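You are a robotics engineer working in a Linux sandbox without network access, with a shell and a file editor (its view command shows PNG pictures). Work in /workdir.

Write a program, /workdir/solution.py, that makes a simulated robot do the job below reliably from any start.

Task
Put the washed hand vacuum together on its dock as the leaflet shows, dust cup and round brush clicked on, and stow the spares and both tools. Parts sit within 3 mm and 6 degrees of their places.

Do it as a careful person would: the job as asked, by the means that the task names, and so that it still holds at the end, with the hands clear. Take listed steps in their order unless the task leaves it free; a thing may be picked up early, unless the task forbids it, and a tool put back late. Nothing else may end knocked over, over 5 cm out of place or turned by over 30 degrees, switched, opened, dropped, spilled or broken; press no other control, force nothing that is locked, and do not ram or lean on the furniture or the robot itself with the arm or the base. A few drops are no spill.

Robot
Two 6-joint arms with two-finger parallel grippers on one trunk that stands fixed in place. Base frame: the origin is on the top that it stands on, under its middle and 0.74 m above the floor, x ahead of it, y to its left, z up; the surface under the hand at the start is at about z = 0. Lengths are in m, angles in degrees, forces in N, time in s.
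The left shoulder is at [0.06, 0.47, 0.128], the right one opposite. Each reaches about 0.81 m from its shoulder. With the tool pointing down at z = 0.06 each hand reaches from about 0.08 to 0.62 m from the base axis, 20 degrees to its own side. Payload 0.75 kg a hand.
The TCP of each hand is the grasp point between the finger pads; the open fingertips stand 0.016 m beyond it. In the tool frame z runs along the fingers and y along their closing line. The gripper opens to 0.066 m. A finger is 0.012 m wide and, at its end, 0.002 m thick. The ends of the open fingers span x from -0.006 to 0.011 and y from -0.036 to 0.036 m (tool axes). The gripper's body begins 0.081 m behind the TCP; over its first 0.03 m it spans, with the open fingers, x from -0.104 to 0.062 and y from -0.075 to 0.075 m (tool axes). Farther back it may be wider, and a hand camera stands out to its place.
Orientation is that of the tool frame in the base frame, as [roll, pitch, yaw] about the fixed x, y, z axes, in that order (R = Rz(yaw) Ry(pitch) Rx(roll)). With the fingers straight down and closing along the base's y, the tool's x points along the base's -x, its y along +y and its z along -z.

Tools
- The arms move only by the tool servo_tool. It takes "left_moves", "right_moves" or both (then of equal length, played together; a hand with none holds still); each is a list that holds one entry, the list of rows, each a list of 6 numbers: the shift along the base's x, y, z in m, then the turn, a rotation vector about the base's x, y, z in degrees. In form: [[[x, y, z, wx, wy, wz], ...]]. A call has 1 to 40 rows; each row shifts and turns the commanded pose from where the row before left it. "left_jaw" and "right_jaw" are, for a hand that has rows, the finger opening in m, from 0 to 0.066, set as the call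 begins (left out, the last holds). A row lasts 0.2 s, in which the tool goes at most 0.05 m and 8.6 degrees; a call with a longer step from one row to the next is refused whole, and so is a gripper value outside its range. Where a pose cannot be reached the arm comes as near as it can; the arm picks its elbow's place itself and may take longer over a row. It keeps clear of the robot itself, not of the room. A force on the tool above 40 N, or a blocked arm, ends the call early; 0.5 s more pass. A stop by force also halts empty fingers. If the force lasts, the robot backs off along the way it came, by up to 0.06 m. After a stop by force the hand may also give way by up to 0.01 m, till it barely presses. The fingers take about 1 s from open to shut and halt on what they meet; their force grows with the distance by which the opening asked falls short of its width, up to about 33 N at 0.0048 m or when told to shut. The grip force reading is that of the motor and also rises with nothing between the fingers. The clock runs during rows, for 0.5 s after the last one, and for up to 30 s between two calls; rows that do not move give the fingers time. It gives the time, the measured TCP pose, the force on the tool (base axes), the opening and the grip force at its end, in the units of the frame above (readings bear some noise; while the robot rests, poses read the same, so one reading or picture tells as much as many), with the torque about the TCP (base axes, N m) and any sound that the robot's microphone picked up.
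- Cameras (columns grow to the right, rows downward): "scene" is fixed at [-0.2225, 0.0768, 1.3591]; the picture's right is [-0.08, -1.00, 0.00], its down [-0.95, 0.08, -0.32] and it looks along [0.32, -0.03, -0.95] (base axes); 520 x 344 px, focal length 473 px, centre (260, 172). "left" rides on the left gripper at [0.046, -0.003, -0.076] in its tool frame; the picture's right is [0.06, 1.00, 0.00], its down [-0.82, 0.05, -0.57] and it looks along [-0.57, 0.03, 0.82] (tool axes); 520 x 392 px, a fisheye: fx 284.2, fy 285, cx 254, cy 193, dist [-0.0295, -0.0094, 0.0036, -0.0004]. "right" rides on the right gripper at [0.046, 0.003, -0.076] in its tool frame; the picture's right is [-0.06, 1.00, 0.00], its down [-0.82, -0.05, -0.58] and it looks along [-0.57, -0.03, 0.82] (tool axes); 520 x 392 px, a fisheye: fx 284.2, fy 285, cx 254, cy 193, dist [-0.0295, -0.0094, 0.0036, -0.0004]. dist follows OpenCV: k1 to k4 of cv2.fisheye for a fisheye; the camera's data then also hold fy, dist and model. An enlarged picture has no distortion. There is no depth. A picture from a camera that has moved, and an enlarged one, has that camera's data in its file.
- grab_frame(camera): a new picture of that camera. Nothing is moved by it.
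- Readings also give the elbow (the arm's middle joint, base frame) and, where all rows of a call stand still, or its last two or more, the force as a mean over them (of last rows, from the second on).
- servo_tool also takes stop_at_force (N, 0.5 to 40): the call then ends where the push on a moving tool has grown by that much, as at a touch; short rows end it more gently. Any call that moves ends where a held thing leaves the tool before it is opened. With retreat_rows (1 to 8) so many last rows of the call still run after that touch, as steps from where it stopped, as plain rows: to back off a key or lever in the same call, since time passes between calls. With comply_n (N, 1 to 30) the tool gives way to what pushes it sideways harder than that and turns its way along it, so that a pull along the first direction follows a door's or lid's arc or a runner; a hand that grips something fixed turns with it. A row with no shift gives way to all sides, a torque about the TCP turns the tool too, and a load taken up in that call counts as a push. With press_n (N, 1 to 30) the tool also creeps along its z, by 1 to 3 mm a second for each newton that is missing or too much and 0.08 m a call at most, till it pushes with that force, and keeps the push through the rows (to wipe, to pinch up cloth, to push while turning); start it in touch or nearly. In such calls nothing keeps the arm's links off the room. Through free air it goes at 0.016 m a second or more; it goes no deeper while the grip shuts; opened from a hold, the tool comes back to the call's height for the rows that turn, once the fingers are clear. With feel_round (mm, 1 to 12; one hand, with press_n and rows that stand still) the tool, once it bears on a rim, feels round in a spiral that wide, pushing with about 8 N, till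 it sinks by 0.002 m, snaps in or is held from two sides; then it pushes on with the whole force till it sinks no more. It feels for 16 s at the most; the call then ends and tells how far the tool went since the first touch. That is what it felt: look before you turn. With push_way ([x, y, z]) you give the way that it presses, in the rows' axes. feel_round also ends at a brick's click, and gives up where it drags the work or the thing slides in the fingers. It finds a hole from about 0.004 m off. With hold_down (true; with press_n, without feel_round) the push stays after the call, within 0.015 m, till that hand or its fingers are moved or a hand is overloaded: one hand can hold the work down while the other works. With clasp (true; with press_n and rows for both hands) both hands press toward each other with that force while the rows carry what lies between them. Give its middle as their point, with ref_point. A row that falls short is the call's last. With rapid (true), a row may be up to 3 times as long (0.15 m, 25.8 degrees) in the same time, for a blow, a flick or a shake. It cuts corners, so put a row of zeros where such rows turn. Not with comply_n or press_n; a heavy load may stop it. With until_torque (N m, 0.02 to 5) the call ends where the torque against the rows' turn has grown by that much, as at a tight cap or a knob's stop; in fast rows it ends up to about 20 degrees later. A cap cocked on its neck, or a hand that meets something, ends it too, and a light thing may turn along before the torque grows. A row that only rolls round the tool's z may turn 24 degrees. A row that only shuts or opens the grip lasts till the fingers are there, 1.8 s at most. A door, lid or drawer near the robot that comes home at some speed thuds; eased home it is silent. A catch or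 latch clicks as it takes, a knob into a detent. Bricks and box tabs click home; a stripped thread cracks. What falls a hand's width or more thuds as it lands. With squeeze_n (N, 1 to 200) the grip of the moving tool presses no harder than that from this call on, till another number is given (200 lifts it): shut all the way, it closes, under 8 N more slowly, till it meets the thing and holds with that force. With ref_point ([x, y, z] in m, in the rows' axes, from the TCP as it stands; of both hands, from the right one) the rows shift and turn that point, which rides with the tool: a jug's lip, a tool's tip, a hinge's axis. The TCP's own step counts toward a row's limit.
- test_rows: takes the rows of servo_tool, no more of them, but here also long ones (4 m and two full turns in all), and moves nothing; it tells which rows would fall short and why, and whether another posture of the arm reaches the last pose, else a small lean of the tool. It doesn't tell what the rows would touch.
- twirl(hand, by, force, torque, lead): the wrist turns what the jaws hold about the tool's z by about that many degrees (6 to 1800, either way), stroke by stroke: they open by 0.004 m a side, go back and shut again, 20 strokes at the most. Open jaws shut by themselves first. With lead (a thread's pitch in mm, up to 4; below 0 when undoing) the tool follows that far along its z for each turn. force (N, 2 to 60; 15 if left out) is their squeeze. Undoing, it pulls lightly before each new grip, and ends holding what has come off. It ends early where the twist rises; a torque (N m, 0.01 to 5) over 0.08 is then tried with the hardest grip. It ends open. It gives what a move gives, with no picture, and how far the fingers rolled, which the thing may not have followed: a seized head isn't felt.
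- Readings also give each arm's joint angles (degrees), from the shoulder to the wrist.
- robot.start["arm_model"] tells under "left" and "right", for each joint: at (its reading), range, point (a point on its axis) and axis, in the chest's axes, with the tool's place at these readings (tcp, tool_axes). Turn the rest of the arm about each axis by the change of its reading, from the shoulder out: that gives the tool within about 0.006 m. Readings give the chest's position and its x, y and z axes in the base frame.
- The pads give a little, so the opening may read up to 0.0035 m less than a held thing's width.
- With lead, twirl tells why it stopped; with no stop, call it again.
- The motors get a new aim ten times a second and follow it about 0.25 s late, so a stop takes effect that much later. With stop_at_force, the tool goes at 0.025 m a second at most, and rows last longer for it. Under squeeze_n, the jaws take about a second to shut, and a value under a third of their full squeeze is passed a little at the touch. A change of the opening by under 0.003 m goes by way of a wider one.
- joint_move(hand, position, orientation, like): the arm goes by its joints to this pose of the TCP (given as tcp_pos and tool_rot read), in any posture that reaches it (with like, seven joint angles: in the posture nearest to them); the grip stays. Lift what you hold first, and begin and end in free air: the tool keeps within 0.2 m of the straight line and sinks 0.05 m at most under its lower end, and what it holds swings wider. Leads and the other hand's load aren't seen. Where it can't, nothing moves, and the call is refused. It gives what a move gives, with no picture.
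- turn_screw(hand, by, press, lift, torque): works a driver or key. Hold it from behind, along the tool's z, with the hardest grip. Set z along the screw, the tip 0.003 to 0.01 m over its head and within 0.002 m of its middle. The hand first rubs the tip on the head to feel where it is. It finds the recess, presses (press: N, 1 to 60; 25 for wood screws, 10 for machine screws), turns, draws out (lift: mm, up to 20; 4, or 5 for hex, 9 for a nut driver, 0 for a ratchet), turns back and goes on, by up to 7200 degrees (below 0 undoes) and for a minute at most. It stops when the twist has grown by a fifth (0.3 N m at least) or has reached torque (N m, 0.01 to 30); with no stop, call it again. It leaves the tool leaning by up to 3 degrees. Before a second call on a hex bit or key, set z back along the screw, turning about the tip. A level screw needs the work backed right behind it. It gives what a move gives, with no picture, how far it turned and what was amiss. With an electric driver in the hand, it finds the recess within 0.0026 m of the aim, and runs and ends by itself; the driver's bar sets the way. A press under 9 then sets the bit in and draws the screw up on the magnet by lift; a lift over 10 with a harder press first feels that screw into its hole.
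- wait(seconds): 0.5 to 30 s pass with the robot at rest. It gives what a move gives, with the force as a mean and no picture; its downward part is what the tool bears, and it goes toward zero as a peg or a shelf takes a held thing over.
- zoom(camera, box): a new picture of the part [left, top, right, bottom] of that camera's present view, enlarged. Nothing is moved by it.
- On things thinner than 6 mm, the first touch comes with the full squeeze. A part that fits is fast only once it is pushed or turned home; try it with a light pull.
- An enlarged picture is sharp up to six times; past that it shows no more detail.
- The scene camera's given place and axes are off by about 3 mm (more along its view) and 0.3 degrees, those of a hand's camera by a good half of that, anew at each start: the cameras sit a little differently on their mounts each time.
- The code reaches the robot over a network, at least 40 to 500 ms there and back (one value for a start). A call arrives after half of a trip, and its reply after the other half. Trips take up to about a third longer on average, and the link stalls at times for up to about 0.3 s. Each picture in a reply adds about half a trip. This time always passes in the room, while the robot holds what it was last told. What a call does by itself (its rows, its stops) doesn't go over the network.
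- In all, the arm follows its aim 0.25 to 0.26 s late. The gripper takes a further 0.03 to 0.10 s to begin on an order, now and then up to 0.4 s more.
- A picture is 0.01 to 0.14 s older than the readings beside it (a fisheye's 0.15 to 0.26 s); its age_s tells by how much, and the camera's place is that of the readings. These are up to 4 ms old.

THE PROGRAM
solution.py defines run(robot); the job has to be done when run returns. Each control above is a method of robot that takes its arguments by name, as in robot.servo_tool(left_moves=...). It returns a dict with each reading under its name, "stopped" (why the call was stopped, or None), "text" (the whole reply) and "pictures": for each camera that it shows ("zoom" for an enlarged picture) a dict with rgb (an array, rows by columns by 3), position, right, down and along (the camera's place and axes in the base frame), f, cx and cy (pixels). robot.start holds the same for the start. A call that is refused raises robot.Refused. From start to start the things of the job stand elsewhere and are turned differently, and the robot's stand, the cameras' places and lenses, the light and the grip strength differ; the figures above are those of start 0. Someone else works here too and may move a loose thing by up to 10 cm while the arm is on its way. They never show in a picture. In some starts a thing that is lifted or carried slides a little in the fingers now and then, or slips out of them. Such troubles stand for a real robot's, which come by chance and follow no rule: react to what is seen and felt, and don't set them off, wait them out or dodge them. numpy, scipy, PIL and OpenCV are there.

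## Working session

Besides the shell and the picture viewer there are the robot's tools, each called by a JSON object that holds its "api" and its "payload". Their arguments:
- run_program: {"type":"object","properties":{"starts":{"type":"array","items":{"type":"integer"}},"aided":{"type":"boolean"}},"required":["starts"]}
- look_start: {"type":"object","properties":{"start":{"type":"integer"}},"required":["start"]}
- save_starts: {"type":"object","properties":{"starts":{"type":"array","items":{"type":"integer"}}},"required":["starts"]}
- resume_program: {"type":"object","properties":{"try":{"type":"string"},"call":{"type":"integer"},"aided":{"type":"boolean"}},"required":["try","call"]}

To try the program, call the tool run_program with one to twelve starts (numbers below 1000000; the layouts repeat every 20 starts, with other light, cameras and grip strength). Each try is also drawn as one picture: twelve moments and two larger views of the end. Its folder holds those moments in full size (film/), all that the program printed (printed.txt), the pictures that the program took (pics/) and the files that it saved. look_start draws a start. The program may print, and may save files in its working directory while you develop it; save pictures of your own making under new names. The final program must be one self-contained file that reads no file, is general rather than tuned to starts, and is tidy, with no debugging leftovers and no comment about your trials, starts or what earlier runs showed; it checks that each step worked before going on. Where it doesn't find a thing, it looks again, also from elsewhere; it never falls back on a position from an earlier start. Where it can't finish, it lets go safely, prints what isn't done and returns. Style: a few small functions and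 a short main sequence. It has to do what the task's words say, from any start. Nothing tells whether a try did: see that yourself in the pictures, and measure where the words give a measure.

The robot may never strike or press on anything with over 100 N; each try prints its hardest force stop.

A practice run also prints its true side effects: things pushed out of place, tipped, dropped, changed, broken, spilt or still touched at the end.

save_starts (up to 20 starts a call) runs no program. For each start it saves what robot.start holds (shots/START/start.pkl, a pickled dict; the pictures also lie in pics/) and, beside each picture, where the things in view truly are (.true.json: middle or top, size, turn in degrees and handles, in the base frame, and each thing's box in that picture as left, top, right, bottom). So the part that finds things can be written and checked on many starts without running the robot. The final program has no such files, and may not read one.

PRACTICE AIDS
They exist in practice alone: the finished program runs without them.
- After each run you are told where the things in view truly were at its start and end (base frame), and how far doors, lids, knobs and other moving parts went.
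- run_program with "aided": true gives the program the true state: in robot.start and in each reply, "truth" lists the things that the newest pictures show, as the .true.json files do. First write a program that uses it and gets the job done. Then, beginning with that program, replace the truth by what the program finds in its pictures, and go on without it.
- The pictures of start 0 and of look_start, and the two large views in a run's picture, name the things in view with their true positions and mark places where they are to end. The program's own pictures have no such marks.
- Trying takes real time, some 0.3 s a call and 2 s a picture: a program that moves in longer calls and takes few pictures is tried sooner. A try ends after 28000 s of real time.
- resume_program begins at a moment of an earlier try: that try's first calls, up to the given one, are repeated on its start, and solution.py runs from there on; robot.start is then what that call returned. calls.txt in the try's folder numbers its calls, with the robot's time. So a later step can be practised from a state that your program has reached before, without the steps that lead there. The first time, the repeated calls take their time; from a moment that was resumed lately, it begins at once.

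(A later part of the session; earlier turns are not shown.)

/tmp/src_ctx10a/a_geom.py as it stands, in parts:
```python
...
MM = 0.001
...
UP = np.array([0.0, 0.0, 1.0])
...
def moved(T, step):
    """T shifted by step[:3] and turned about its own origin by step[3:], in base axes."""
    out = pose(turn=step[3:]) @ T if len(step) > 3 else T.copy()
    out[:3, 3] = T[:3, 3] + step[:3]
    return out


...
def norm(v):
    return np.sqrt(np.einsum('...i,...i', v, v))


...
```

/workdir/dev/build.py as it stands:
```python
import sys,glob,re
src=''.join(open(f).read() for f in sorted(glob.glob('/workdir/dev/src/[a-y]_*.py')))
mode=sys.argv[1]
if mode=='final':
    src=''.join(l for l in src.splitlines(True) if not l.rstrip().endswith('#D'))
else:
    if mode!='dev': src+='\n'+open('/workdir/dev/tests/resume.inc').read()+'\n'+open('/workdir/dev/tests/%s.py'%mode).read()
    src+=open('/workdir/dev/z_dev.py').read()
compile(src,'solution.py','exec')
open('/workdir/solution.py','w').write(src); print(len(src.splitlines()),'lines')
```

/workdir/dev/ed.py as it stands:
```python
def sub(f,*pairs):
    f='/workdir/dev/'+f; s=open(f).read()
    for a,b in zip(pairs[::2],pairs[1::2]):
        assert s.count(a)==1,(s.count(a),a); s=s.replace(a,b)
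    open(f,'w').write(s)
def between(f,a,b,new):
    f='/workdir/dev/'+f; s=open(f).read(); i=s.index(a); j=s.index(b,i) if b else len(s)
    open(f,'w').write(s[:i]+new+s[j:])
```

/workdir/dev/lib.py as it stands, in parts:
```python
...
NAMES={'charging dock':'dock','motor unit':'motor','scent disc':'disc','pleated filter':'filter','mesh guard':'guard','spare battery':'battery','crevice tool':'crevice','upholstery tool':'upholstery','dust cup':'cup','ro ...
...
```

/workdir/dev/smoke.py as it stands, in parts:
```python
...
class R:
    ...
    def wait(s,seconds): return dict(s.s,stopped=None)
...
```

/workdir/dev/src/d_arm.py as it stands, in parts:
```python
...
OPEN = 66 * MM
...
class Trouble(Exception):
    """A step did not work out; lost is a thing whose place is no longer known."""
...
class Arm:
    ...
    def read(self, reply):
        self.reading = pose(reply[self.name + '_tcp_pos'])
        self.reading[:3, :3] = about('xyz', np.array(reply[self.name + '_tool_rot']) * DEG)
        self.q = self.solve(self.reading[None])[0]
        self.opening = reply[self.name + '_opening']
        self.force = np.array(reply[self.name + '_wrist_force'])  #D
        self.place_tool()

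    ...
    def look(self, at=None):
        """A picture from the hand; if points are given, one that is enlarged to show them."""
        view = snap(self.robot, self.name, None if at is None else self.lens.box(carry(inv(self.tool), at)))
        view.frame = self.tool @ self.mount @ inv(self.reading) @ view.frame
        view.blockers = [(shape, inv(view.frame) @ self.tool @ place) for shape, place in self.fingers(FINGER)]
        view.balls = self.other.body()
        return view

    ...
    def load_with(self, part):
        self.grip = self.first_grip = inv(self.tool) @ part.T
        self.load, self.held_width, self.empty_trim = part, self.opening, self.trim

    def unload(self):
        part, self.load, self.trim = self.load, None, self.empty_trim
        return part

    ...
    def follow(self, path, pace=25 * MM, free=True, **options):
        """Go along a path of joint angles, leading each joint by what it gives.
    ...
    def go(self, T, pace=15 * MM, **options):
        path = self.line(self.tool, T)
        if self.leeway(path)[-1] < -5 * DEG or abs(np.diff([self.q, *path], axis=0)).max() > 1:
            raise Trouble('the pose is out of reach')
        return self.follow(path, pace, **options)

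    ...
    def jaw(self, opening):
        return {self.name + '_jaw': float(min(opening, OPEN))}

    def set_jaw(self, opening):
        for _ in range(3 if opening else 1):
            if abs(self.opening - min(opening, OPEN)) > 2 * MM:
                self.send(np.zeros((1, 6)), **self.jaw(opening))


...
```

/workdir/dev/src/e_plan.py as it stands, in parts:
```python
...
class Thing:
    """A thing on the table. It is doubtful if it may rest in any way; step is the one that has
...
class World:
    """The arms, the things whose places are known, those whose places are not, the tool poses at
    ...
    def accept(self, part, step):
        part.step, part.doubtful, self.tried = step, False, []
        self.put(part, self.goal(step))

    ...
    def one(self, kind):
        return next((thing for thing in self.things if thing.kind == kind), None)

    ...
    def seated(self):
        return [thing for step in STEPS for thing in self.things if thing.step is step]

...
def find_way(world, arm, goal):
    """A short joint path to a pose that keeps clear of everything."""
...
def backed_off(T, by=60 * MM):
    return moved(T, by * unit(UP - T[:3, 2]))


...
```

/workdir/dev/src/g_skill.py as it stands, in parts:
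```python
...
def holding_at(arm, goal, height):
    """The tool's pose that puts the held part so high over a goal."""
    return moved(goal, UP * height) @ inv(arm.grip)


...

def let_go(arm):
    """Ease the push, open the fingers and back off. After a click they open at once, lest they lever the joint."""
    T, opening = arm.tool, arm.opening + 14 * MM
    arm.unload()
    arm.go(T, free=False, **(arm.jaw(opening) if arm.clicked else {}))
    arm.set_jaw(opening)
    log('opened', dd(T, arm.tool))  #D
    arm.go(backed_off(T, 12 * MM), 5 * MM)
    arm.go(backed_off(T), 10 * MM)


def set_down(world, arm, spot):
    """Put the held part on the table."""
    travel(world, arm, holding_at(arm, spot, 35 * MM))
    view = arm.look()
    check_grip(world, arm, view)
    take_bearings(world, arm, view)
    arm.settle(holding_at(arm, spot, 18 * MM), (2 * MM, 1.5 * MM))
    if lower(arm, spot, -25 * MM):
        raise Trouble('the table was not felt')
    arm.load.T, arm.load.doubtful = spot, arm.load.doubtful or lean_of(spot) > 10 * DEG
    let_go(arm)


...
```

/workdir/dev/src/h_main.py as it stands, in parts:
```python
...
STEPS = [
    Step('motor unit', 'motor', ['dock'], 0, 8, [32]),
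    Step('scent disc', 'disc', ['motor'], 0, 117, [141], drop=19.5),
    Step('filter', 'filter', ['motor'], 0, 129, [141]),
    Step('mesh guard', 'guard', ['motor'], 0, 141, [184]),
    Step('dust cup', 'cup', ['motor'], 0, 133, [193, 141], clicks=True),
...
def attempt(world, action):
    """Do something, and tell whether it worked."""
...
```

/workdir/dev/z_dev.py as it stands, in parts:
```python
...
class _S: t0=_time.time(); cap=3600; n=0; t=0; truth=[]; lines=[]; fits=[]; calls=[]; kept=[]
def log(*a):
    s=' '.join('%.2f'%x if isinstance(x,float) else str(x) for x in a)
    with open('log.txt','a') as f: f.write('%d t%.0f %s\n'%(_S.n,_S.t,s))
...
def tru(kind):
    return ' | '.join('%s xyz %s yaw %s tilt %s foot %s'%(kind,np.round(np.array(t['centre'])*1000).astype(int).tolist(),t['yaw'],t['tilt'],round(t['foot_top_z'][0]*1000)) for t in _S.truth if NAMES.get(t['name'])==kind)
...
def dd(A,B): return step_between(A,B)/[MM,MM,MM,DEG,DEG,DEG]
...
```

View /workdir/runs/045_start205/film.png

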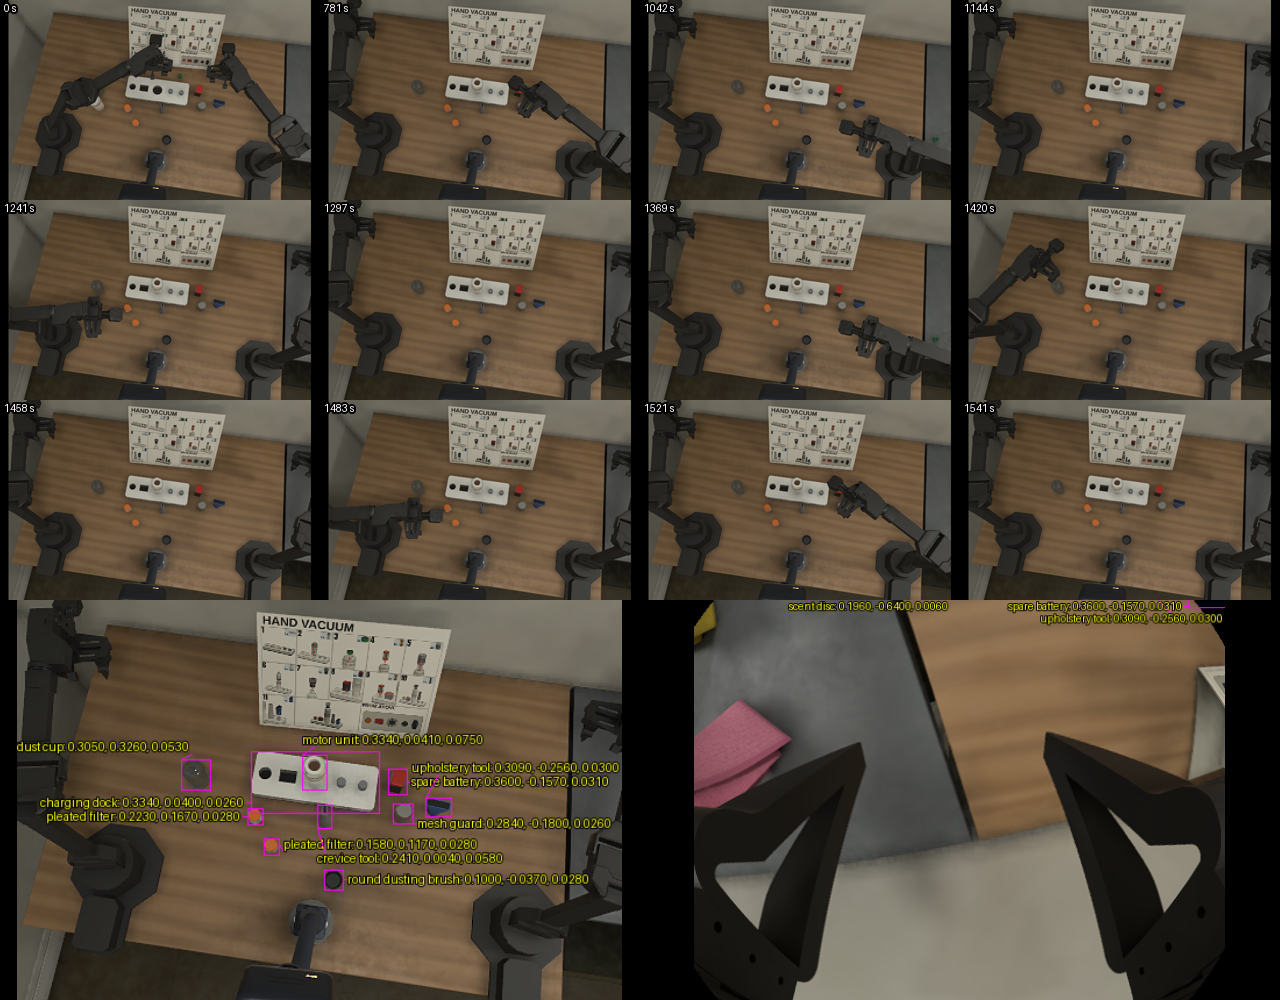

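```bash
cd /workdir/dev; ./lg 45:205 88 126 | cut -c1-150; cat > _q.py <<'E'
import pickle,numpy as np
o=pickle.load(open('/workdir/runs/045_start205/out.pkl','rb'))
for c in o['calls'][100:118]:
    r=c[3]
    if c[1]=='servo_tool': print(c[0],{k:(np.round(np.sum(v[0],0)[:3]*1000,1).tolist() if 'moves' in k else round(v,4)) for k,v in c[2].items()},r['right_tcp_pos'],r['right_opening'],r['right_finger_force'],r['right_wrist_force'],r['stopped'])
E
python3 _q.py; cat show.py | head -30
```

```text
88 grip 0.79 67 [0.3 -0.6 -0.55 -0.3 -0.0 0.0]
88 lifted 22.10 [0.4 -0.66 -0.2 0.4 0.2 -0.0] disc xyz [431, -61, 46] yaw 61.0 tilt 1 foot 39
90 sight right dock 0.70 359 [0.57 0.8 0.8 0.3 0.2 0.5]
90 viewpoint (15, 0, 0.04, 0) 0.53 0.53
92 sight left dock 0.73 733 [1.08 0.9 -1.1 0.7 -0.3 -0.6]
93 grip 0.81 65 [0.46 -0.1 0.2 0.1 -0.1 0.]
93 sight right motor 0.60 259 [-0.24 0.0 0.1 -0.1 0.0 -0.0]
94 sight left motor 0.63 270 [-0.38 0.1 0.7 -0.1 -0.0 0.]
94 watch 0.94 42 [0.37 -1.1 0.5 -0.3 0.3 -0.] ray [0.6 -0.6 -0.3]
94 watch 0.94 42 [0.49 -1.3 0.4 -0.4 0.3 0.1] ray [0.6 -0.6 -0.3]
97 grip 0.81 65 [0.3 -0.5 -0.26 -0.2 0.1 0.0]
97 sight right motor 0.62 256 [-0.33 -1.2 0.3 -0.1 0.1 0.1]
98 sight left motor 0.60 243 [-0.23 -0.0 -0.1 0.0 0.0 0.0]
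98 watch 0.87 40 [0.38 -1.2 -0.3 -0.4 0.3 -0.0] ray [0.6 -0.6 -0.4]
98 watch 0.88 39 [0.6 -1.39 -0.4 -0.5 0.1 0.1] ray [0.6 -0.6 -0.4]
98 over [-0.81 0.18 33.1 -0.6 0.3 -0.0] disc xyz [333, 40, 156] yaw 121.0 tilt 1 foot 150
102 lined [-0.01 0.16 27.0 0.2 -0.1 0.2]
103 down 23.08 [-0.4 -0.58 22.3 -0.0 0.0 -0.3] [0. -0.5 1.7]
104 down 19.50 [-0.37 -1.1 17.7 -0.3 0.1 -0.3] [1.3 3.2 5.1]
105 grip 0.59 45 [-0.44 -0.5 -1.3 2.0 2.6 0.0]
105 sight right motor 0.64 230 [-0.78 -0.5 0.0 -0.1 0.2 0.4]
106 sight left motor 0.62 235 [-0.33 0.2 -0.0 0.0 0.0 -0.]
106 watch 0.83 20 [0.05 1.9 -3.3 0.0 -0.8 -0.1] ray [0.6 -0.5 -0.4]
106 watch 0.83 20 [0.23 1.7 -3.4 -0.2 -1.1 -0.2] ray [0.6 -0.5 -0.4]
106 in? [-0.1 0.34 13.02 1.9 2.3 -0.8] [1.3 3.2 5.1] disc xyz [334, 40, 136] yaw 122.0 tilt 3 foot 129
110 opened [-0.33 -0.24 -1.4 0.0 0.2 0.1]
113 sight left motor 0.06 271 [0.2 0.22 -0.1 -0.0 0.0 0.]
113 TROUBLE the motor is not where it was
117 appraise battery [0.96] [158] 0.91 1.0 [352.3 -153.7 30.9] 0.0 -120.60
117 check battery False 0.96 0.95 1.0 [-0.0 -0. -0. 0. -0. -0.1] battery xyz [360, -157, 31] yaw -7.0 tilt 0 foot 0
118 appraise upholstery [1.24] [214] 0.97 1.0 [301.8 -252.7 30.0] 0.0 -28.40
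118 check upholstery False 1.24 1.23 1.0 [-0.0 0.0 0. 0.0 0.0 0.0] upholstery xyz [309, -256, 30] yaw -5.0 tilt 0 foot 0
119 appraise filter [0.98] [134] 0.80 1.0 [150.8 121.1 27.5] 0.0 6.23
119 check filter False 0.98 0.98 1.0 [0.0 0. 0. -0. 0.0 -0.0] filter xyz [158, 117, 28] yaw 169.0 tilt 0 foot 0 | filter xyz [223, 167, 28] yaw 151.0 
120 appraise filter [0.99] [145] 0.82 1.0 [215.6 171.5 27.5] 0.0 15.90
120 check filter False 0.99 0.99 1.0 [0.0 -0.0 0. -0. 0.0 0.0] filter xyz [158, 117, 28] yaw 169.0 tilt 0 foot 0 | filter xyz [223, 167, 28] yaw 151.0
121 appraise brush [0.89] [92] 0.97 1.0 [91.7 -33.0 27.9] 0.0 177.90
121 check brush False 0.89 0.90 1.0 [0.0 0.0 -0. -0. -0.0 0.1] brush xyz [100, -37, 28] yaw -96.0 tilt 0 foot 0
122 appraise cup [0.85] [383] 0.98 1.0 [297.5 331.3 52.5] 0.0 14.88
122 check cup False 0.85 0.84 1.0 [0.0 0. 0.0 -0. 0.0 -0.3] cup xyz [305, 326, 53] yaw -70.0 tilt 0 foot 0
123 appraise crevice [0.96] [205] 0.95 1.0 [234.3 7.6 57.5] 0.1 -47.88
123 check crevice False 0.96 0.94 1.0 [-0.0 0. 0. 0.0 0.0 -0.0] crevice xyz [241, 4, 58] yaw 6.0 tilt 0 foot 0
124 appraise guard [0.92] [163] 0.77 1.0 [276.5 -176.6 26.0] 0.0 18.69
124 check guard False 0.92 0.91 1.0 [0.0 -0.0 0. -0.0 0.0 -0.0] guard xyz [284, -180, 26] yaw -130.0 tilt 0 foot 0
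126 appraise dock [1.19] [580] 0.95 0.8 [326.7 44.0 26.0] 0.0 -145.47
126 appraise dock [1.19] [580] 0.95 0.8 [326.7 44.0 26.0] 0.0 -146.58
126 appraise dock [0.93] [574] 0.80 0.8 [326.5 44.3 26.0] 0.0 -171.30
126 appraise dock [0.73] [583] 0.69 0.8 [326.5 66.3 26.0] 0.0 -164.02
126 appraise dock [1.19] [580] 0.95 0.8 [326.7 44.0 26.0] 0.0 -141.78
126 appraise dock [0.73] [583] 0.69 0.8 [326.5 66.3 26.0] 0.0 -163.00
126 appraise dock [0.28] [609] 0.40 0.8 [348.7 61.9 26.] 0.0 89.15
126 appraise dock [0.93] [575] 0.79 0.8 [326.6 44.2 26.0] 0.0 -176.27
126 appraise dock [0.71] [517] 0.51 0.8 [326.6 95.8 26.] 0.0 150.73
126 appraise dock [0.68] [530] 0.50 0.8 [326.5 2.7 26.] 0.0 -162.52
126 appraise dock [0.93] [575] 0.79 0.8 [326.5 44.2 26.0] 0.0 -169.85
126 appraise dock [0.63] [476] 0.37 0.7 [326.5 -19.4 26.] 0.0 176.16
126 appraise dock [1.19] [579] 0.95 0.8 [326.7 44.0 26.0] 0.0 -139.99
126 appraise dock [0.93] [575] 0.79 0.8 [326.5 44.2 26.0] 0.0 -169.45
126 appraise dock [0.32] [540] 0.32 0.9 [293.4 49.9 26.] 0.0 135.73
126 appraise dock [0.67] [530] 0.50 0.8 [326.5 2.7 26.] 0.0 -162.51
126 place dock 60 [328. 44. 0.] 1.19
126 FIND dock 125_scene [1.19] [326.71 44.0 26.0] 0.0 -90.0 dock xyz [334, 40, 26] yaw -90.0 tilt 0 foot 0
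101 {'right_moves': [0.1, 0.0, -2.9]} [0.332, 0.0388, 0.1698] 0.0221 30.1 [7.0, 11.9, 2.3] None
102 {'right_moves': [1.9, 3.9, -19.4]} [0.332, 0.0395, 0.1706] 0.0221 31.3 [-5.8, -8.5, -1.9] None
103 {'right_moves': [-0.7, -1.7, -9.1]} [0.3317, 0.0389, 0.1658] 0.0221 30.9 [0.0, -0.5, 1.7] None
104 {'right_moves': [1.5, -0.8, -3.5]} [0.3318, 0.0385, 0.1611] 0.0219 30.7 [1.3, 3.2, 5.1] None
107 {'right_moves': [-1.2, -1.2, 1.6]} [0.3317, 0.0384, 0.1598] 0.0213 30.7 [1.6, 3.0, 3.1] None
108 {'right_moves': [0.0, 0.0, 0.0], 'right_jaw': 0.0359} [0.3315, 0.0383, 0.1597] 0.0221 0.0 [2.5, 3.9, 5.9] None
109 {'right_moves': [0.0, 0.0, 0.0], 'right_jaw': 0.0359} [0.3315, 0.0383, 0.1597] 0.0221 0.1 [1.0, 3.7, 6.0] None
110 {'right_moves': [0.0, 0.0, 0.0], 'right_jaw': 0.0359} [0.3315, 0.0383, 0.1597] 0.0221 0.1 [2.1, 3.9, 5.9] None
111 {'right_moves': [-3.5, -1.8, 38.9]} [0.329, 0.0364, 0.1646] 0.0224 0.0 [0.4, 0.9, -8.5] None
112 {'right_moves': [-6.3, -9.9, 48.6]} [0.3239, 0.029, 0.2144] 0.0224 0.1 [0.1, 0.1, -8.2] None
114 {'left_moves': [202.2, 411.4, 20.1]} [0.3237, 0.0292, 0.2182] 0.0224 0.0 [1.1, 2.7, -5.1] None
115 {'right_moves': [116.5, -577.3, -3.5]} [0.4433, -0.5517, 0.2343] 0.0224 0.1 [8.7, -2.0, -1.7] None
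from lib import *
# show.py run cols scale call call ...
o=loadrun(sys.argv[1]); ims=[]
for n in sys.argv[4:]:
    im=None
    for i,f in enumerate([f for f in o['fits'] if int(f['tag'][:f['tag'].index('_')])==int(n)]):
        im=draw(fview(f),unn(f['things']),f['T'],unn(f['others']),im=im,col=[(0,255,0),(255,0,255),(0,255,255),(255,255,0)][i%4])
        cv2.putText(im,'%s %s %.2f'%(n,f['things'][0][0],f['score']),(200,30+30*i),0,1,(0,0,255),2)
    if im is None:
        im=cv2.resize(cv2.imread(o['png'][int(n)]),None,fx=2,fy=2); cv2.putText(im,n,(200,30),0,1,(0,0,255),2)
    ims.append(im)
mont(ims,int(sys.argv[2]),'/tmp/m.png',float(sys.argv[3]))
```

```bash
cd /workdir/dev; cat > _q.py <<'E'
import pickle,numpy as np,glob,re
for d in sorted(glob.glob('/workdir/runs/0[2-4]*_start*')):
    try: L=open(d+'/log.txt').read().splitlines(); o=pickle.load(open(d+'/out.pkl','rb'))
    except Exception: continue
    if int(d.split('/')[-1][:3])<26: continue
    C={c[0]:c for c in o['calls']}; kind=None; down=None
    for i,l in enumerate(L):
        w=l.split()
        if len(w)<4: continue
        if w[2]=='=====': kind,arm,tilt=w[3],w[5],w[7]
        if w[2]=='down': down=re.findall(r'-?[\d.]+',l.split('[')[1])[2]
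        if w[2]=='in?' and kind=='disc':
            n=int(w[0]); foot=re.findall(r'foot (-?\d+)',l)
            if not any('opened' in x for x in L[i+1:i+3]): continue
            ops=[round(C[k][3][arm+'_opening']*1000) for k in range(n+1,n+5) if C[k][1]=='servo_tool']
            z=[round(C[k][3][arm+'_tcp_pos'][2]*1000,1) for k in range(n-2,n+3) if C[k][1]=='servo_tool']
            end=[('True' in x, re.findall(r'tilt (\d+)',x)) for x in L[i:i+14] if ' END ' in x][:1]
            print(d[-12:],tilt[:2],down,re.findall(r'-?[\d.]+',l.split('[')[1])[2],[int(f)-117 for f in foot],ops,np.round(np.diff(z),1),end)
E
python3 _q.py
```

```text
026_start140 10 20.74 21.04 [21] [22, 36, 36, 36] [-0.3  0.2] [(True, ['0'])]
026_start141 10 18.55 19.01 [19] [22, 36, 36, 36] [0.3 0.1] [(True, ['0'])]
026_start142 30 19.89 19.63 [20] [23, 36, 37, 37] [-0.6  1.1] [(True, ['0'])]
026_start143 20 19.77 20.1 [20] [22, 36, 36, 36] [0.4 0.1] [(True, ['0'])]
026_start144 10 19.4 19.42 [19] [22, 36, 36, 36] [0. 0.] [(True, ['0'])]
026_start145 20 20.55 20.46 [20] [22, 36, 36, 36] [-0.5  0.4] [(True, ['0'])]
026_start146 10 16.01 13.98 [0] [0, 14, 14, 14] [-1.5  0.2] [(True, ['0'])]
026_start147 10 21.98 21.83 [22] [22, 36, 36, 36] [0.1 0.1] [(True, ['0'])]
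026_start148 10 19.02 18.93 [19] [22, 36, 36, 36] [0.1 0.2] [(True, ['0'])]
026_start149 0. 18.85 18.77 [19] [22, 36, 36, 36] [0.  0.1] [(True, ['0'])]
026_start150 20 19.39 19. [19] [22, 36, 36, 36] [ 0.5 -0.1] [(True, ['0'])]
026_start154 10 19.4 19.21 [19] [22, 36, 36, 36] [0.5 0.3] [(True, ['0'])]
027_start121 10 21.07 21.27 [21] [22, 36, 36, 36] [0.4 0.4] [(True, ['0'])]
027_start151 0. 19.73 19.56 [20] [23, 37, 37, 37] [0.  0.2] [(True, ['180'])]
027_start152 10 19.48 19.05 [19] [22, 36, 36, 36] [-0.9 -0.1] [(True, ['0'])]
027_start153 0. 19.87 18.85 [19] [22, 36, 36, 36] [2.3 0.2] [(True, ['0'])]
027_start155 10 18.5 18.44 [18] [22, 36, 36, 36] [-0.5  0.1] [(True, ['0'])]
027_start156 10 20.37 20.03 [20] [22, 36, 36, 36] [-0.6 -0.1] [(True, ['0'])]
027_start157 0. 17.54 17.9 [18] [22, 36, 36, 36] [0.5 0. ] [(True, ['0'])]
027_start158 10 19.14 19.02 [19] [22, 36, 36, 36] [0.2 0.2] [(True, ['0'])]
027_start159 10 20.4 20.12 [20] [22, 36, 36, 36] [0.3 0.1] [(True, ['0'])]
027_start168 30 19.5 20.24 [20] [22, 36, 36, 36] [0.5 0.7] [(True, ['0'])]
027_start169 0. 19.64 19.63 [20] [22, 36, 36, 36] [0.3 0.2] [(True, ['0'])]
/027_start54 10 19.98 19.84 [20] [22, 36, 36, 36] [-0.7 -0.2] [(True, ['0'])]
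039_start160 10 19.21 19.27 [19] [22, 36, 36, 36] [-0.2 -0.2] [(True, ['0'])]
039_start161 10 18.53 19.31 [20] [22, 36, 36, 36] [1.5 0.2] [(True, ['0'])]
039_start162 0. 19.45 19.13 [19] [22, 36, 36, 36] [-1.1  0.1] [(True, ['41'])]
039_start163 20 17.36 17.02 [17] [22, 36, 36, 36] [ 1.1 -0.7] [(True, ['0'])]
039_start164 10 19.08 18.88 [19] [22, 36, 36, 36] [ 0.  -0.1] [(True, ['0'])]
039_start165 20 18.26 18.22 [18] [22, 36, 36, 36] [0.8 0.4] [(True, ['0'])]
039_start166 10 18.46 18.54 [19] [22, 36, 36, 36] [-0.4  0.2] [(True, ['0'])]
039_start167 10 18.97 18.71 [19] [22, 36, 36, 36] [0.3 0.3] [(True, ['0'])]
039_start170 0. 20.12 19.72 [20] [22, 36, 36, 36] [-2.4  0. ] [(True, ['0'])]
039_start171 0. 18.57 18.56 [19] [22, 36, 36, 36] [0.  0.4] [(True, ['0'])]
039_start172 10 19.12 19.51 [19] [22, 36, 36, 36] [-0.3 -0.2] [(True, ['0'])]
039_start173 0. 18.17 17.67 [18] [22, 36, 36, 36] [-1.3  0. ] [(True, ['0'])]
041_start174 10 19.51 19.22 [19] [22, 36, 36, 36] [-0.1  0.4] [(True, ['0'])]
041_start175 10 19.5 19.04 [19] [22, 36, 36, 36] [-0.2  0. ] [(True, ['0'])]
045_start200 10 18.96 19.2 [19] [22, 36, 36, 36] [-0.8 -0.1] [(True, ['0'])]
045_start201 10 20.75 20.45 [21] [22, 36, 36, 36] [-0.1  0. ] [(True, ['0'])]
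045_start202 0. 18.71 19.03 [19] [22, 36, 36, 36] [ 0.1 -0.1] [(True, ['0'])]
045_start203 20 21.2 21.56 [22] [22, 36, 36, 36] [0.5 0.4] [(True, ['0'])]
045_start204 10 20.54 20.42 [21] [22, 36, 36, 36] [0.5 0.1] [(True, ['0'])]
045_start205 20 17.72 13.02 [12] [21, 22, 22, 22] [-1.3 -0.1] []
045_start206 10 20.63 20.57 [21] [22, 36, 36, 36] [0.3 0.2] [(True, ['0'])]
045_start207 10 19.71 19.75 [20] [22, 36, 36, 36] [-1.3  0.3] [(True, ['0'])]
045_start208 30 19.43 19.26 [19] [22, 36, 36, 36] [0.4 0.7] [(True, ['0'])]
045_start209 0. 18.63 18.61 [19] [22, 36, 36, 36] [0.  0.3] [(True, ['0'])]
045_start210 0. 19.54 18.8 [19] [22, 36, 36, 36] [-1.2 -0.4] [(True, ['0'])]
045_start211 0. 19.63 19.36 [19] [22, 36, 36, 36] [-0.8  0.1] [(True, ['0'])]
```

```bash
cd /workdir/dev; cat > _q.py <<'E'
from ed import *
between('src/g_skill.py','def let_go','def set_down','''def let_go(arm):
    """Ease the push, open the fingers and back off. After a click they open at once, lest they lever
    the joint. Fingertips that are caught in a hole are shut again and lifted till they can open."""
    T, opening = arm.tool, min(arm.opening + 14 * MM, OPEN)
    arm.unload()
    arm.go(T, free=False, **(arm.jaw(opening) if arm.clicked else {}))
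    arm.set_jaw(opening)
    while arm.opening < opening - 8 * MM and T[2, 3] < arm.free_height:
        log('CAUGHT', arm.opening / MM, dd(T, arm.tool))  #D
        arm.set_jaw(0)
        T = moved(T, UP * 2 * MM)
        arm.go(T, free=False)
        arm.set_jaw(opening)
    log('opened', dd(T, arm.tool))  #D
    arm.go(backed_off(T, 12 * MM), 5 * MM)
    arm.go(backed_off(T), 10 * MM)


''')
sub('src/h_main.py','drop=19.5','drop=20')
E
python3 _q.py; cat > tests/caught.py <<'E'
def run(robot):
    world = resumed(robot, 205)
    world.accept(world.one('motor'), STEPS[0])
    arm = world.arms[1]; disc = world.one('disc') or Thing('disc', arm.tool)
    arm.load_with(disc); arm.free_height = arm.tool[2, 3] + 0.03
    let_go(arm); world.look(); arm.look()
    print(tru('motor'), tru('disc'), open('log.txt').read())
E
python3 build.py caught; ./lg 45:209 100 175 "FIND|TROUBLE|SOUND|END|in\?|flatten|opened|swept"
```

```text
1989 lines
130 in? [-0.18 0.29 18.6 -0.4 -0.3 -0.1] [2.1 -5.9 2.] disc xyz [239, 45, 142] yaw -117.0 tilt 0 foot 136
132 opened [0.91 -0.12 0.3 0.1 -0.1 0.0]
135 END [0. 0. 0. 0.03 -0.07 -75.] True disc xyz [240, 45, 123] yaw -118.0 tilt 0 foot 117
136 END [2.17 1.31 -0.9 1.5 -0.7 -74.5] False disc xyz [240, 45, 123] yaw -118.0 tilt 0 foot 117
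136 TROUBLE the disc is not home yet
153 END [0.84 0.6 -0.34 -0.4 -0.1 -74.9] True disc xyz [240, 45, 123] yaw -118.0 tilt 0 foot 117
```

{"api": "save_starts", "payload": {"starts": [205,174]}}

```text
shots/205: start.pkl, pics/000_scene.true.json, pics/000_right.true.json, pics/000_left.true.json
shots/174: start.pkl, pics/000_scene.true.json, pics/000_right.true.json, pics/000_left.true.json
```

{"api": "resume_program", "payload": {"try": "045_start205", "call": 106, "aided": true}}

```text
start 205: the program ran to its end; ended at 185 s after 18 calls; force stops 0; side effects: none; picture: runs/047_start205/film.png
truly, at the start (base frame, m): charging dock middle [0.334, 0.04, 0.026], turned -90.0 degrees; motor unit middle [0.219, 0.308, 0.067], turned 1.0 degrees; scent disc middle [0.432, -0.059, 0.006], turned 61.0 degrees; pleated filter middle [0.158, 0.117, 0.028], turned 169.0 degrees; mesh guard middle [0.284, -0.18, 0.026], turned -130.0 degrees; spare battery middle [0.36, -0.157, 0.031], turned -7.0 degrees; pleated filter middle [0.223, 0.167, 0.028], turned 151.0 degrees; crevice tool middle [0.241, 0.004, 0.058], turned 6.0 degrees; upholstery tool middle [0.309, -0.256, 0.03], turned -5.0 degrees; dust cup middle [0.305, 0.326, 0.053], turned -70.0 degrees; round dusting brush middle [0.1, -0.037, 0.028], turned -96.0 degrees; leaflet middle [0.573, -0.004, 0.133], turned -88.0 degrees
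truly, at the end (base frame, m): charging dock middle [0.334, 0.04, 0.026], turned -90.0 degrees; motor unit middle [0.334, 0.04, 0.075], turned -16.0 degrees; scent disc middle [0.334, 0.04, 0.123], turned 125.0 degrees; pleated filter middle [0.158, 0.117, 0.028], turned 169.0 degrees; mesh guard middle [0.284, -0.18, 0.026], turned -130.0 degrees; spare battery middle [0.36, -0.157, 0.031], turned -7.0 degrees; pleated filter middle [0.223, 0.167, 0.028], turned 151.0 degrees; crevice tool middle [0.241, 0.004, 0.058], turned 6.0 degrees; upholstery tool middle [0.309, -0.256, 0.03], turned -5.0 degrees; dust cup middle [0.305, 0.326, 0.053], turned -70.0 degrees; round dusting brush middle [0.1, -0.037, 0.028], turned -96.0 degrees; leaflet middle [0.573, -0.004, 0.133], turned -88.0 degrees
motor xyz [334, 40, 75] yaw -16.0 tilt 0 foot 8 disc xyz [334, 40, 123] yaw 125.0 tilt 0 foot 117 6 t165 CAUGHT 22.40 [ 0.8   0.8  -0.3   0.3  -0.1  -0.06]
11 t176 CAUGHT 22.40 [-0.3   0.5  -1.    0.14  0.02  0.34]
14 t181 opened [-0.09  0.91 -1.    0.25 -0.17  0.3 ]
15 t182 follow 3 [ -0.     0.17 -10.27  -0.49   0.34   0.1 ] [0.  0.4 0.  0.  0.  0. ] [-1. -1.]
16 t184 follow 6 [ 1.16  0.88 -2.13 -0.33  0.23 -0.  ] [ 0.02  0.2   0.23 -0.02 -0.16  0.01] [-1. -1.]

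calls 18 sim 184 real 33 cpu 1
```

```bash
cd /workdir/dev; cat > _q.py <<'E'
import pickle,numpy as np,glob,re
np.set_printoptions(precision=0,suppress=True)
from lib import NAMES
for d in sorted(glob.glob('/workdir/runs/0[1-4]*_start*')):
    try: L=open(d+'/log.txt').read().splitlines()
    except Exception: continue
    if not any('slipped' in l for l in L): continue
    o=pickle.load(open(d+'/out.pkl','rb')); C={c[0]:c for c in o['calls']}; n0=0
    for l in L:
        w=l.split()
        if len(w)<4: continue
        if w[2]=='closed': n0=int(w[0])
        if 'slipped' in l and w[2]=='TROUBLE':
            n=int(w[0]); kind=w[4]
            k=next((k for k in range(n0+1,n+1) if 'left the tool' in str(C[k][3].get('stopped'))),None)
            if k is None: print(d[-12:],kind,'no stop',n-n0); continue
            arm='left' if 'left_moves' in C[k][2] else 'right'
            p0,p=(np.array(C[j][3][arm+'_tcp_pos'])*1000 for j in (n0,k))
            tr=[t for j in range(k+4,min(k+60,len(C))) for t in C[j][3].get('truth') or [] if NAMES.get(t['name'])==kind][:1]
            dock=[t for j in range(1,k) for t in C[j][3].get('truth') or [] if t['name']=='charging dock'][:1]
            print(d[-12:],kind,k-n0,'dt %.1f'%(C[k][3]['t']-C[n0][3]['t']),'from',p0,'moved',round(np.linalg.norm((p-p0)[:2])),'z',round(p[2]),'to dock',[round(np.linalg.norm(np.array(t['centre'][:2])*1000-p[:2])) for t in dock],'rolled',[(round(np.linalg.norm(np.array(t['centre'][:2])*1000-p[:2])),t['tilt'],round(t['centre'][2]*1000)) for t in tr])
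E
timeout 500 python3 _q.py
```

```text
s/014_start2 disc 140 dt 141.2 from [ 378.9 -137.8   25.2] moved 252 z 157 to dock [1] rolled [(2, 0, 123)]
/015_start11 disc 3 dt 5.2 from [186.2  41.9  22. ] moved 130 z 216 to dock [2] rolled [(127, 0, 6)]
/015_start11 battery no stop 1
s/015_start6 disc no stop 18
s/015_start9 motor no stop 196
/018_start21 cup no stop 1
s/018_start9 disc 3 dt 4.7 from [150.3 253.6  23.6] moved 154 z 206 to dock [72] rolled [(67, 180, 6)]
s/018_start9 battery 3 dt 4.4 from [101.  165.9  58. ] moved 103 z 216 to dock [140] rolled [(84, 57, 33)]
019_start100 cup no stop 2
019_start100 battery 1 dt 2.9 from [119.9 -46.4  20.9] moved 0 z 61 to dock [250] rolled [(23, 90, 15)]
019_start102 upholstery 3 dt 5.4 from [206.5 -28.9  19.8] moved 46 z 138 to dock [174] rolled [(33, 99, 15)]
019_start104 battery no stop 2
019_start108 battery 3 dt 6.0 from [  35.2 -173.6   14.8] moved 64 z 183 to dock [418] rolled [(68, 90, 20)]
019_start111 battery no stop 2
/021_start48 motor 3 dt 5.0 from [163.2  97.2 112.1] moved 164 z 190 to dock [142] rolled [(124, 0, 67)]
/021_start57 guard 1 dt 2.3 from [ 274.  -105.4   44.2] moved 1 z 83 to dock [202] rolled [(8, 0, 26)]
025_start115 upholstery 3 dt 5.4 from [482.1 -69.8  26.5] moved 86 z 120 to dock [128] rolled [(144, 99, 15)]
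026_start150 disc 3 dt 6.6 from [132.  214.2  21.3] moved 240 z 190 to dock [7] rolled [(368, 0, 6)]
026_start150 cup no stop 2
027_start151 disc 3 dt 3.9 from [187.7  43.3  21.9] moved 19 z 127 to dock [113] rolled [(24, 180, 6)]
027_start152 battery 1 dt 2.4 from [172.9 139.4  55.4] moved 1 z 96 to dock [216] rolled [(5, 0, 31)]
027_start156 cup 3 dt 5.6 from [309.7 325.6 105.8] moved 93 z 291 to dock [137] rolled [(105, 90, 27)]
027_start157 cup 3 dt 5.5 from [237.  419.1 102.1] moved 159 z 285 to dock [185] rolled [(79, 90, 27)]
027_start157 cup 1 dt 2.4 from [221.2 360.6  38.5] moved 1 z 78 to dock [275] rolled [(44, 90, 27)]
039_start162 disc 3 dt 4.9 from [138.5  64.2  26. ] moved 123 z 152 to dock [107] rolled [(15, 0, 6)]
039_start163 motor 3 dt 4.9 from [364.6 158.6 114.8] moved 181 z 176 to dock [41] rolled [(137, 0, 67)]
```

```bash
cd /workdir/dev; cat > tests/discs.py <<'E'
_seat, _drops = seat, []
KIND, SEED, COUNT = 'disc', 0, 12
def seat(world, arm, step, goal):
    if step.kind != KIND: return _seat(world, arm, step, goal)
    part = arm.load
    path = find_way(world, arm, holding_at(arm, goal, (step.rims[0] - step.home + 30) * MM))
    k = max(2, min(len(path) - 1, int(len(path) * _rng.uniform(0.3, 0.95))))
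    arm.follow(path[:k], 35 * MM); arm.unload(); arm.free_height = 0
    log('DROP', part.kind, part.T[:3, 3] / MM); _drops.append(_S.n)
    arm.follow(path[k-1:k+8], 20 * MM, free=False, **arm.jaw(arm.opening + 8 * MM))
    world.robot.wait(seconds=2); world.tried = []
    raise Trouble('dropped', part)
def print(*a): log('PRINT', *a)
def run(robot):
    global _rng
    _rng = np.random.default_rng(int(abs(robot.start['left_tcp_pos'][0]*1e4+robot.start['right_tcp_pos'][1]*1e4))+SEED)
    world = World(robot)
    for n in range(COUNT + 1):
        for r in range(6):
            ok = attempt(world, survey) and attempt(world, clear_hands)
            if r == 0 and n: log('FELL', tru(KIND))
            if any(p.kind == KIND for p in world.seated()): log('RESULT seated', r, tru(KIND)); return
            if ok: attempt(world, advance)
            if len(_drops) > n: break
        else:
            log('RESULT FAILED', r, tru(KIND)); return
        if n: log('RESULT ok', r)
        if _time.time() - _S.t0 > 1300: return
E
cat > discs.py <<'E'
import sys,glob,re
for d in sorted(glob.glob('/workdir/runs/%03d_start*'%int(sys.argv[1]))):
    print('==',d.split('start')[1],end=' ')
    for l in open(d+'/log.txt'):
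        w=l.split()
        if len(w)<3: continue
        if w[2]=='FELL': fell='/'.join(re.findall(r'(?:tilt|foot) (-?\d+)',l)); n0=w[0]
        if w[2]=='RESULT':
            print(fell if w[3]=='ok' and w[4]=='0' else '%s@%s(%s r%s %s)'%(w[3],n0,fell,w[4],' '.join(w[7:10])),end=' ')
        if 'Traceback' in l: print('CRASH',end=' ')
    print()
E
python3 build.py discs
```

```text
2010 lines
```

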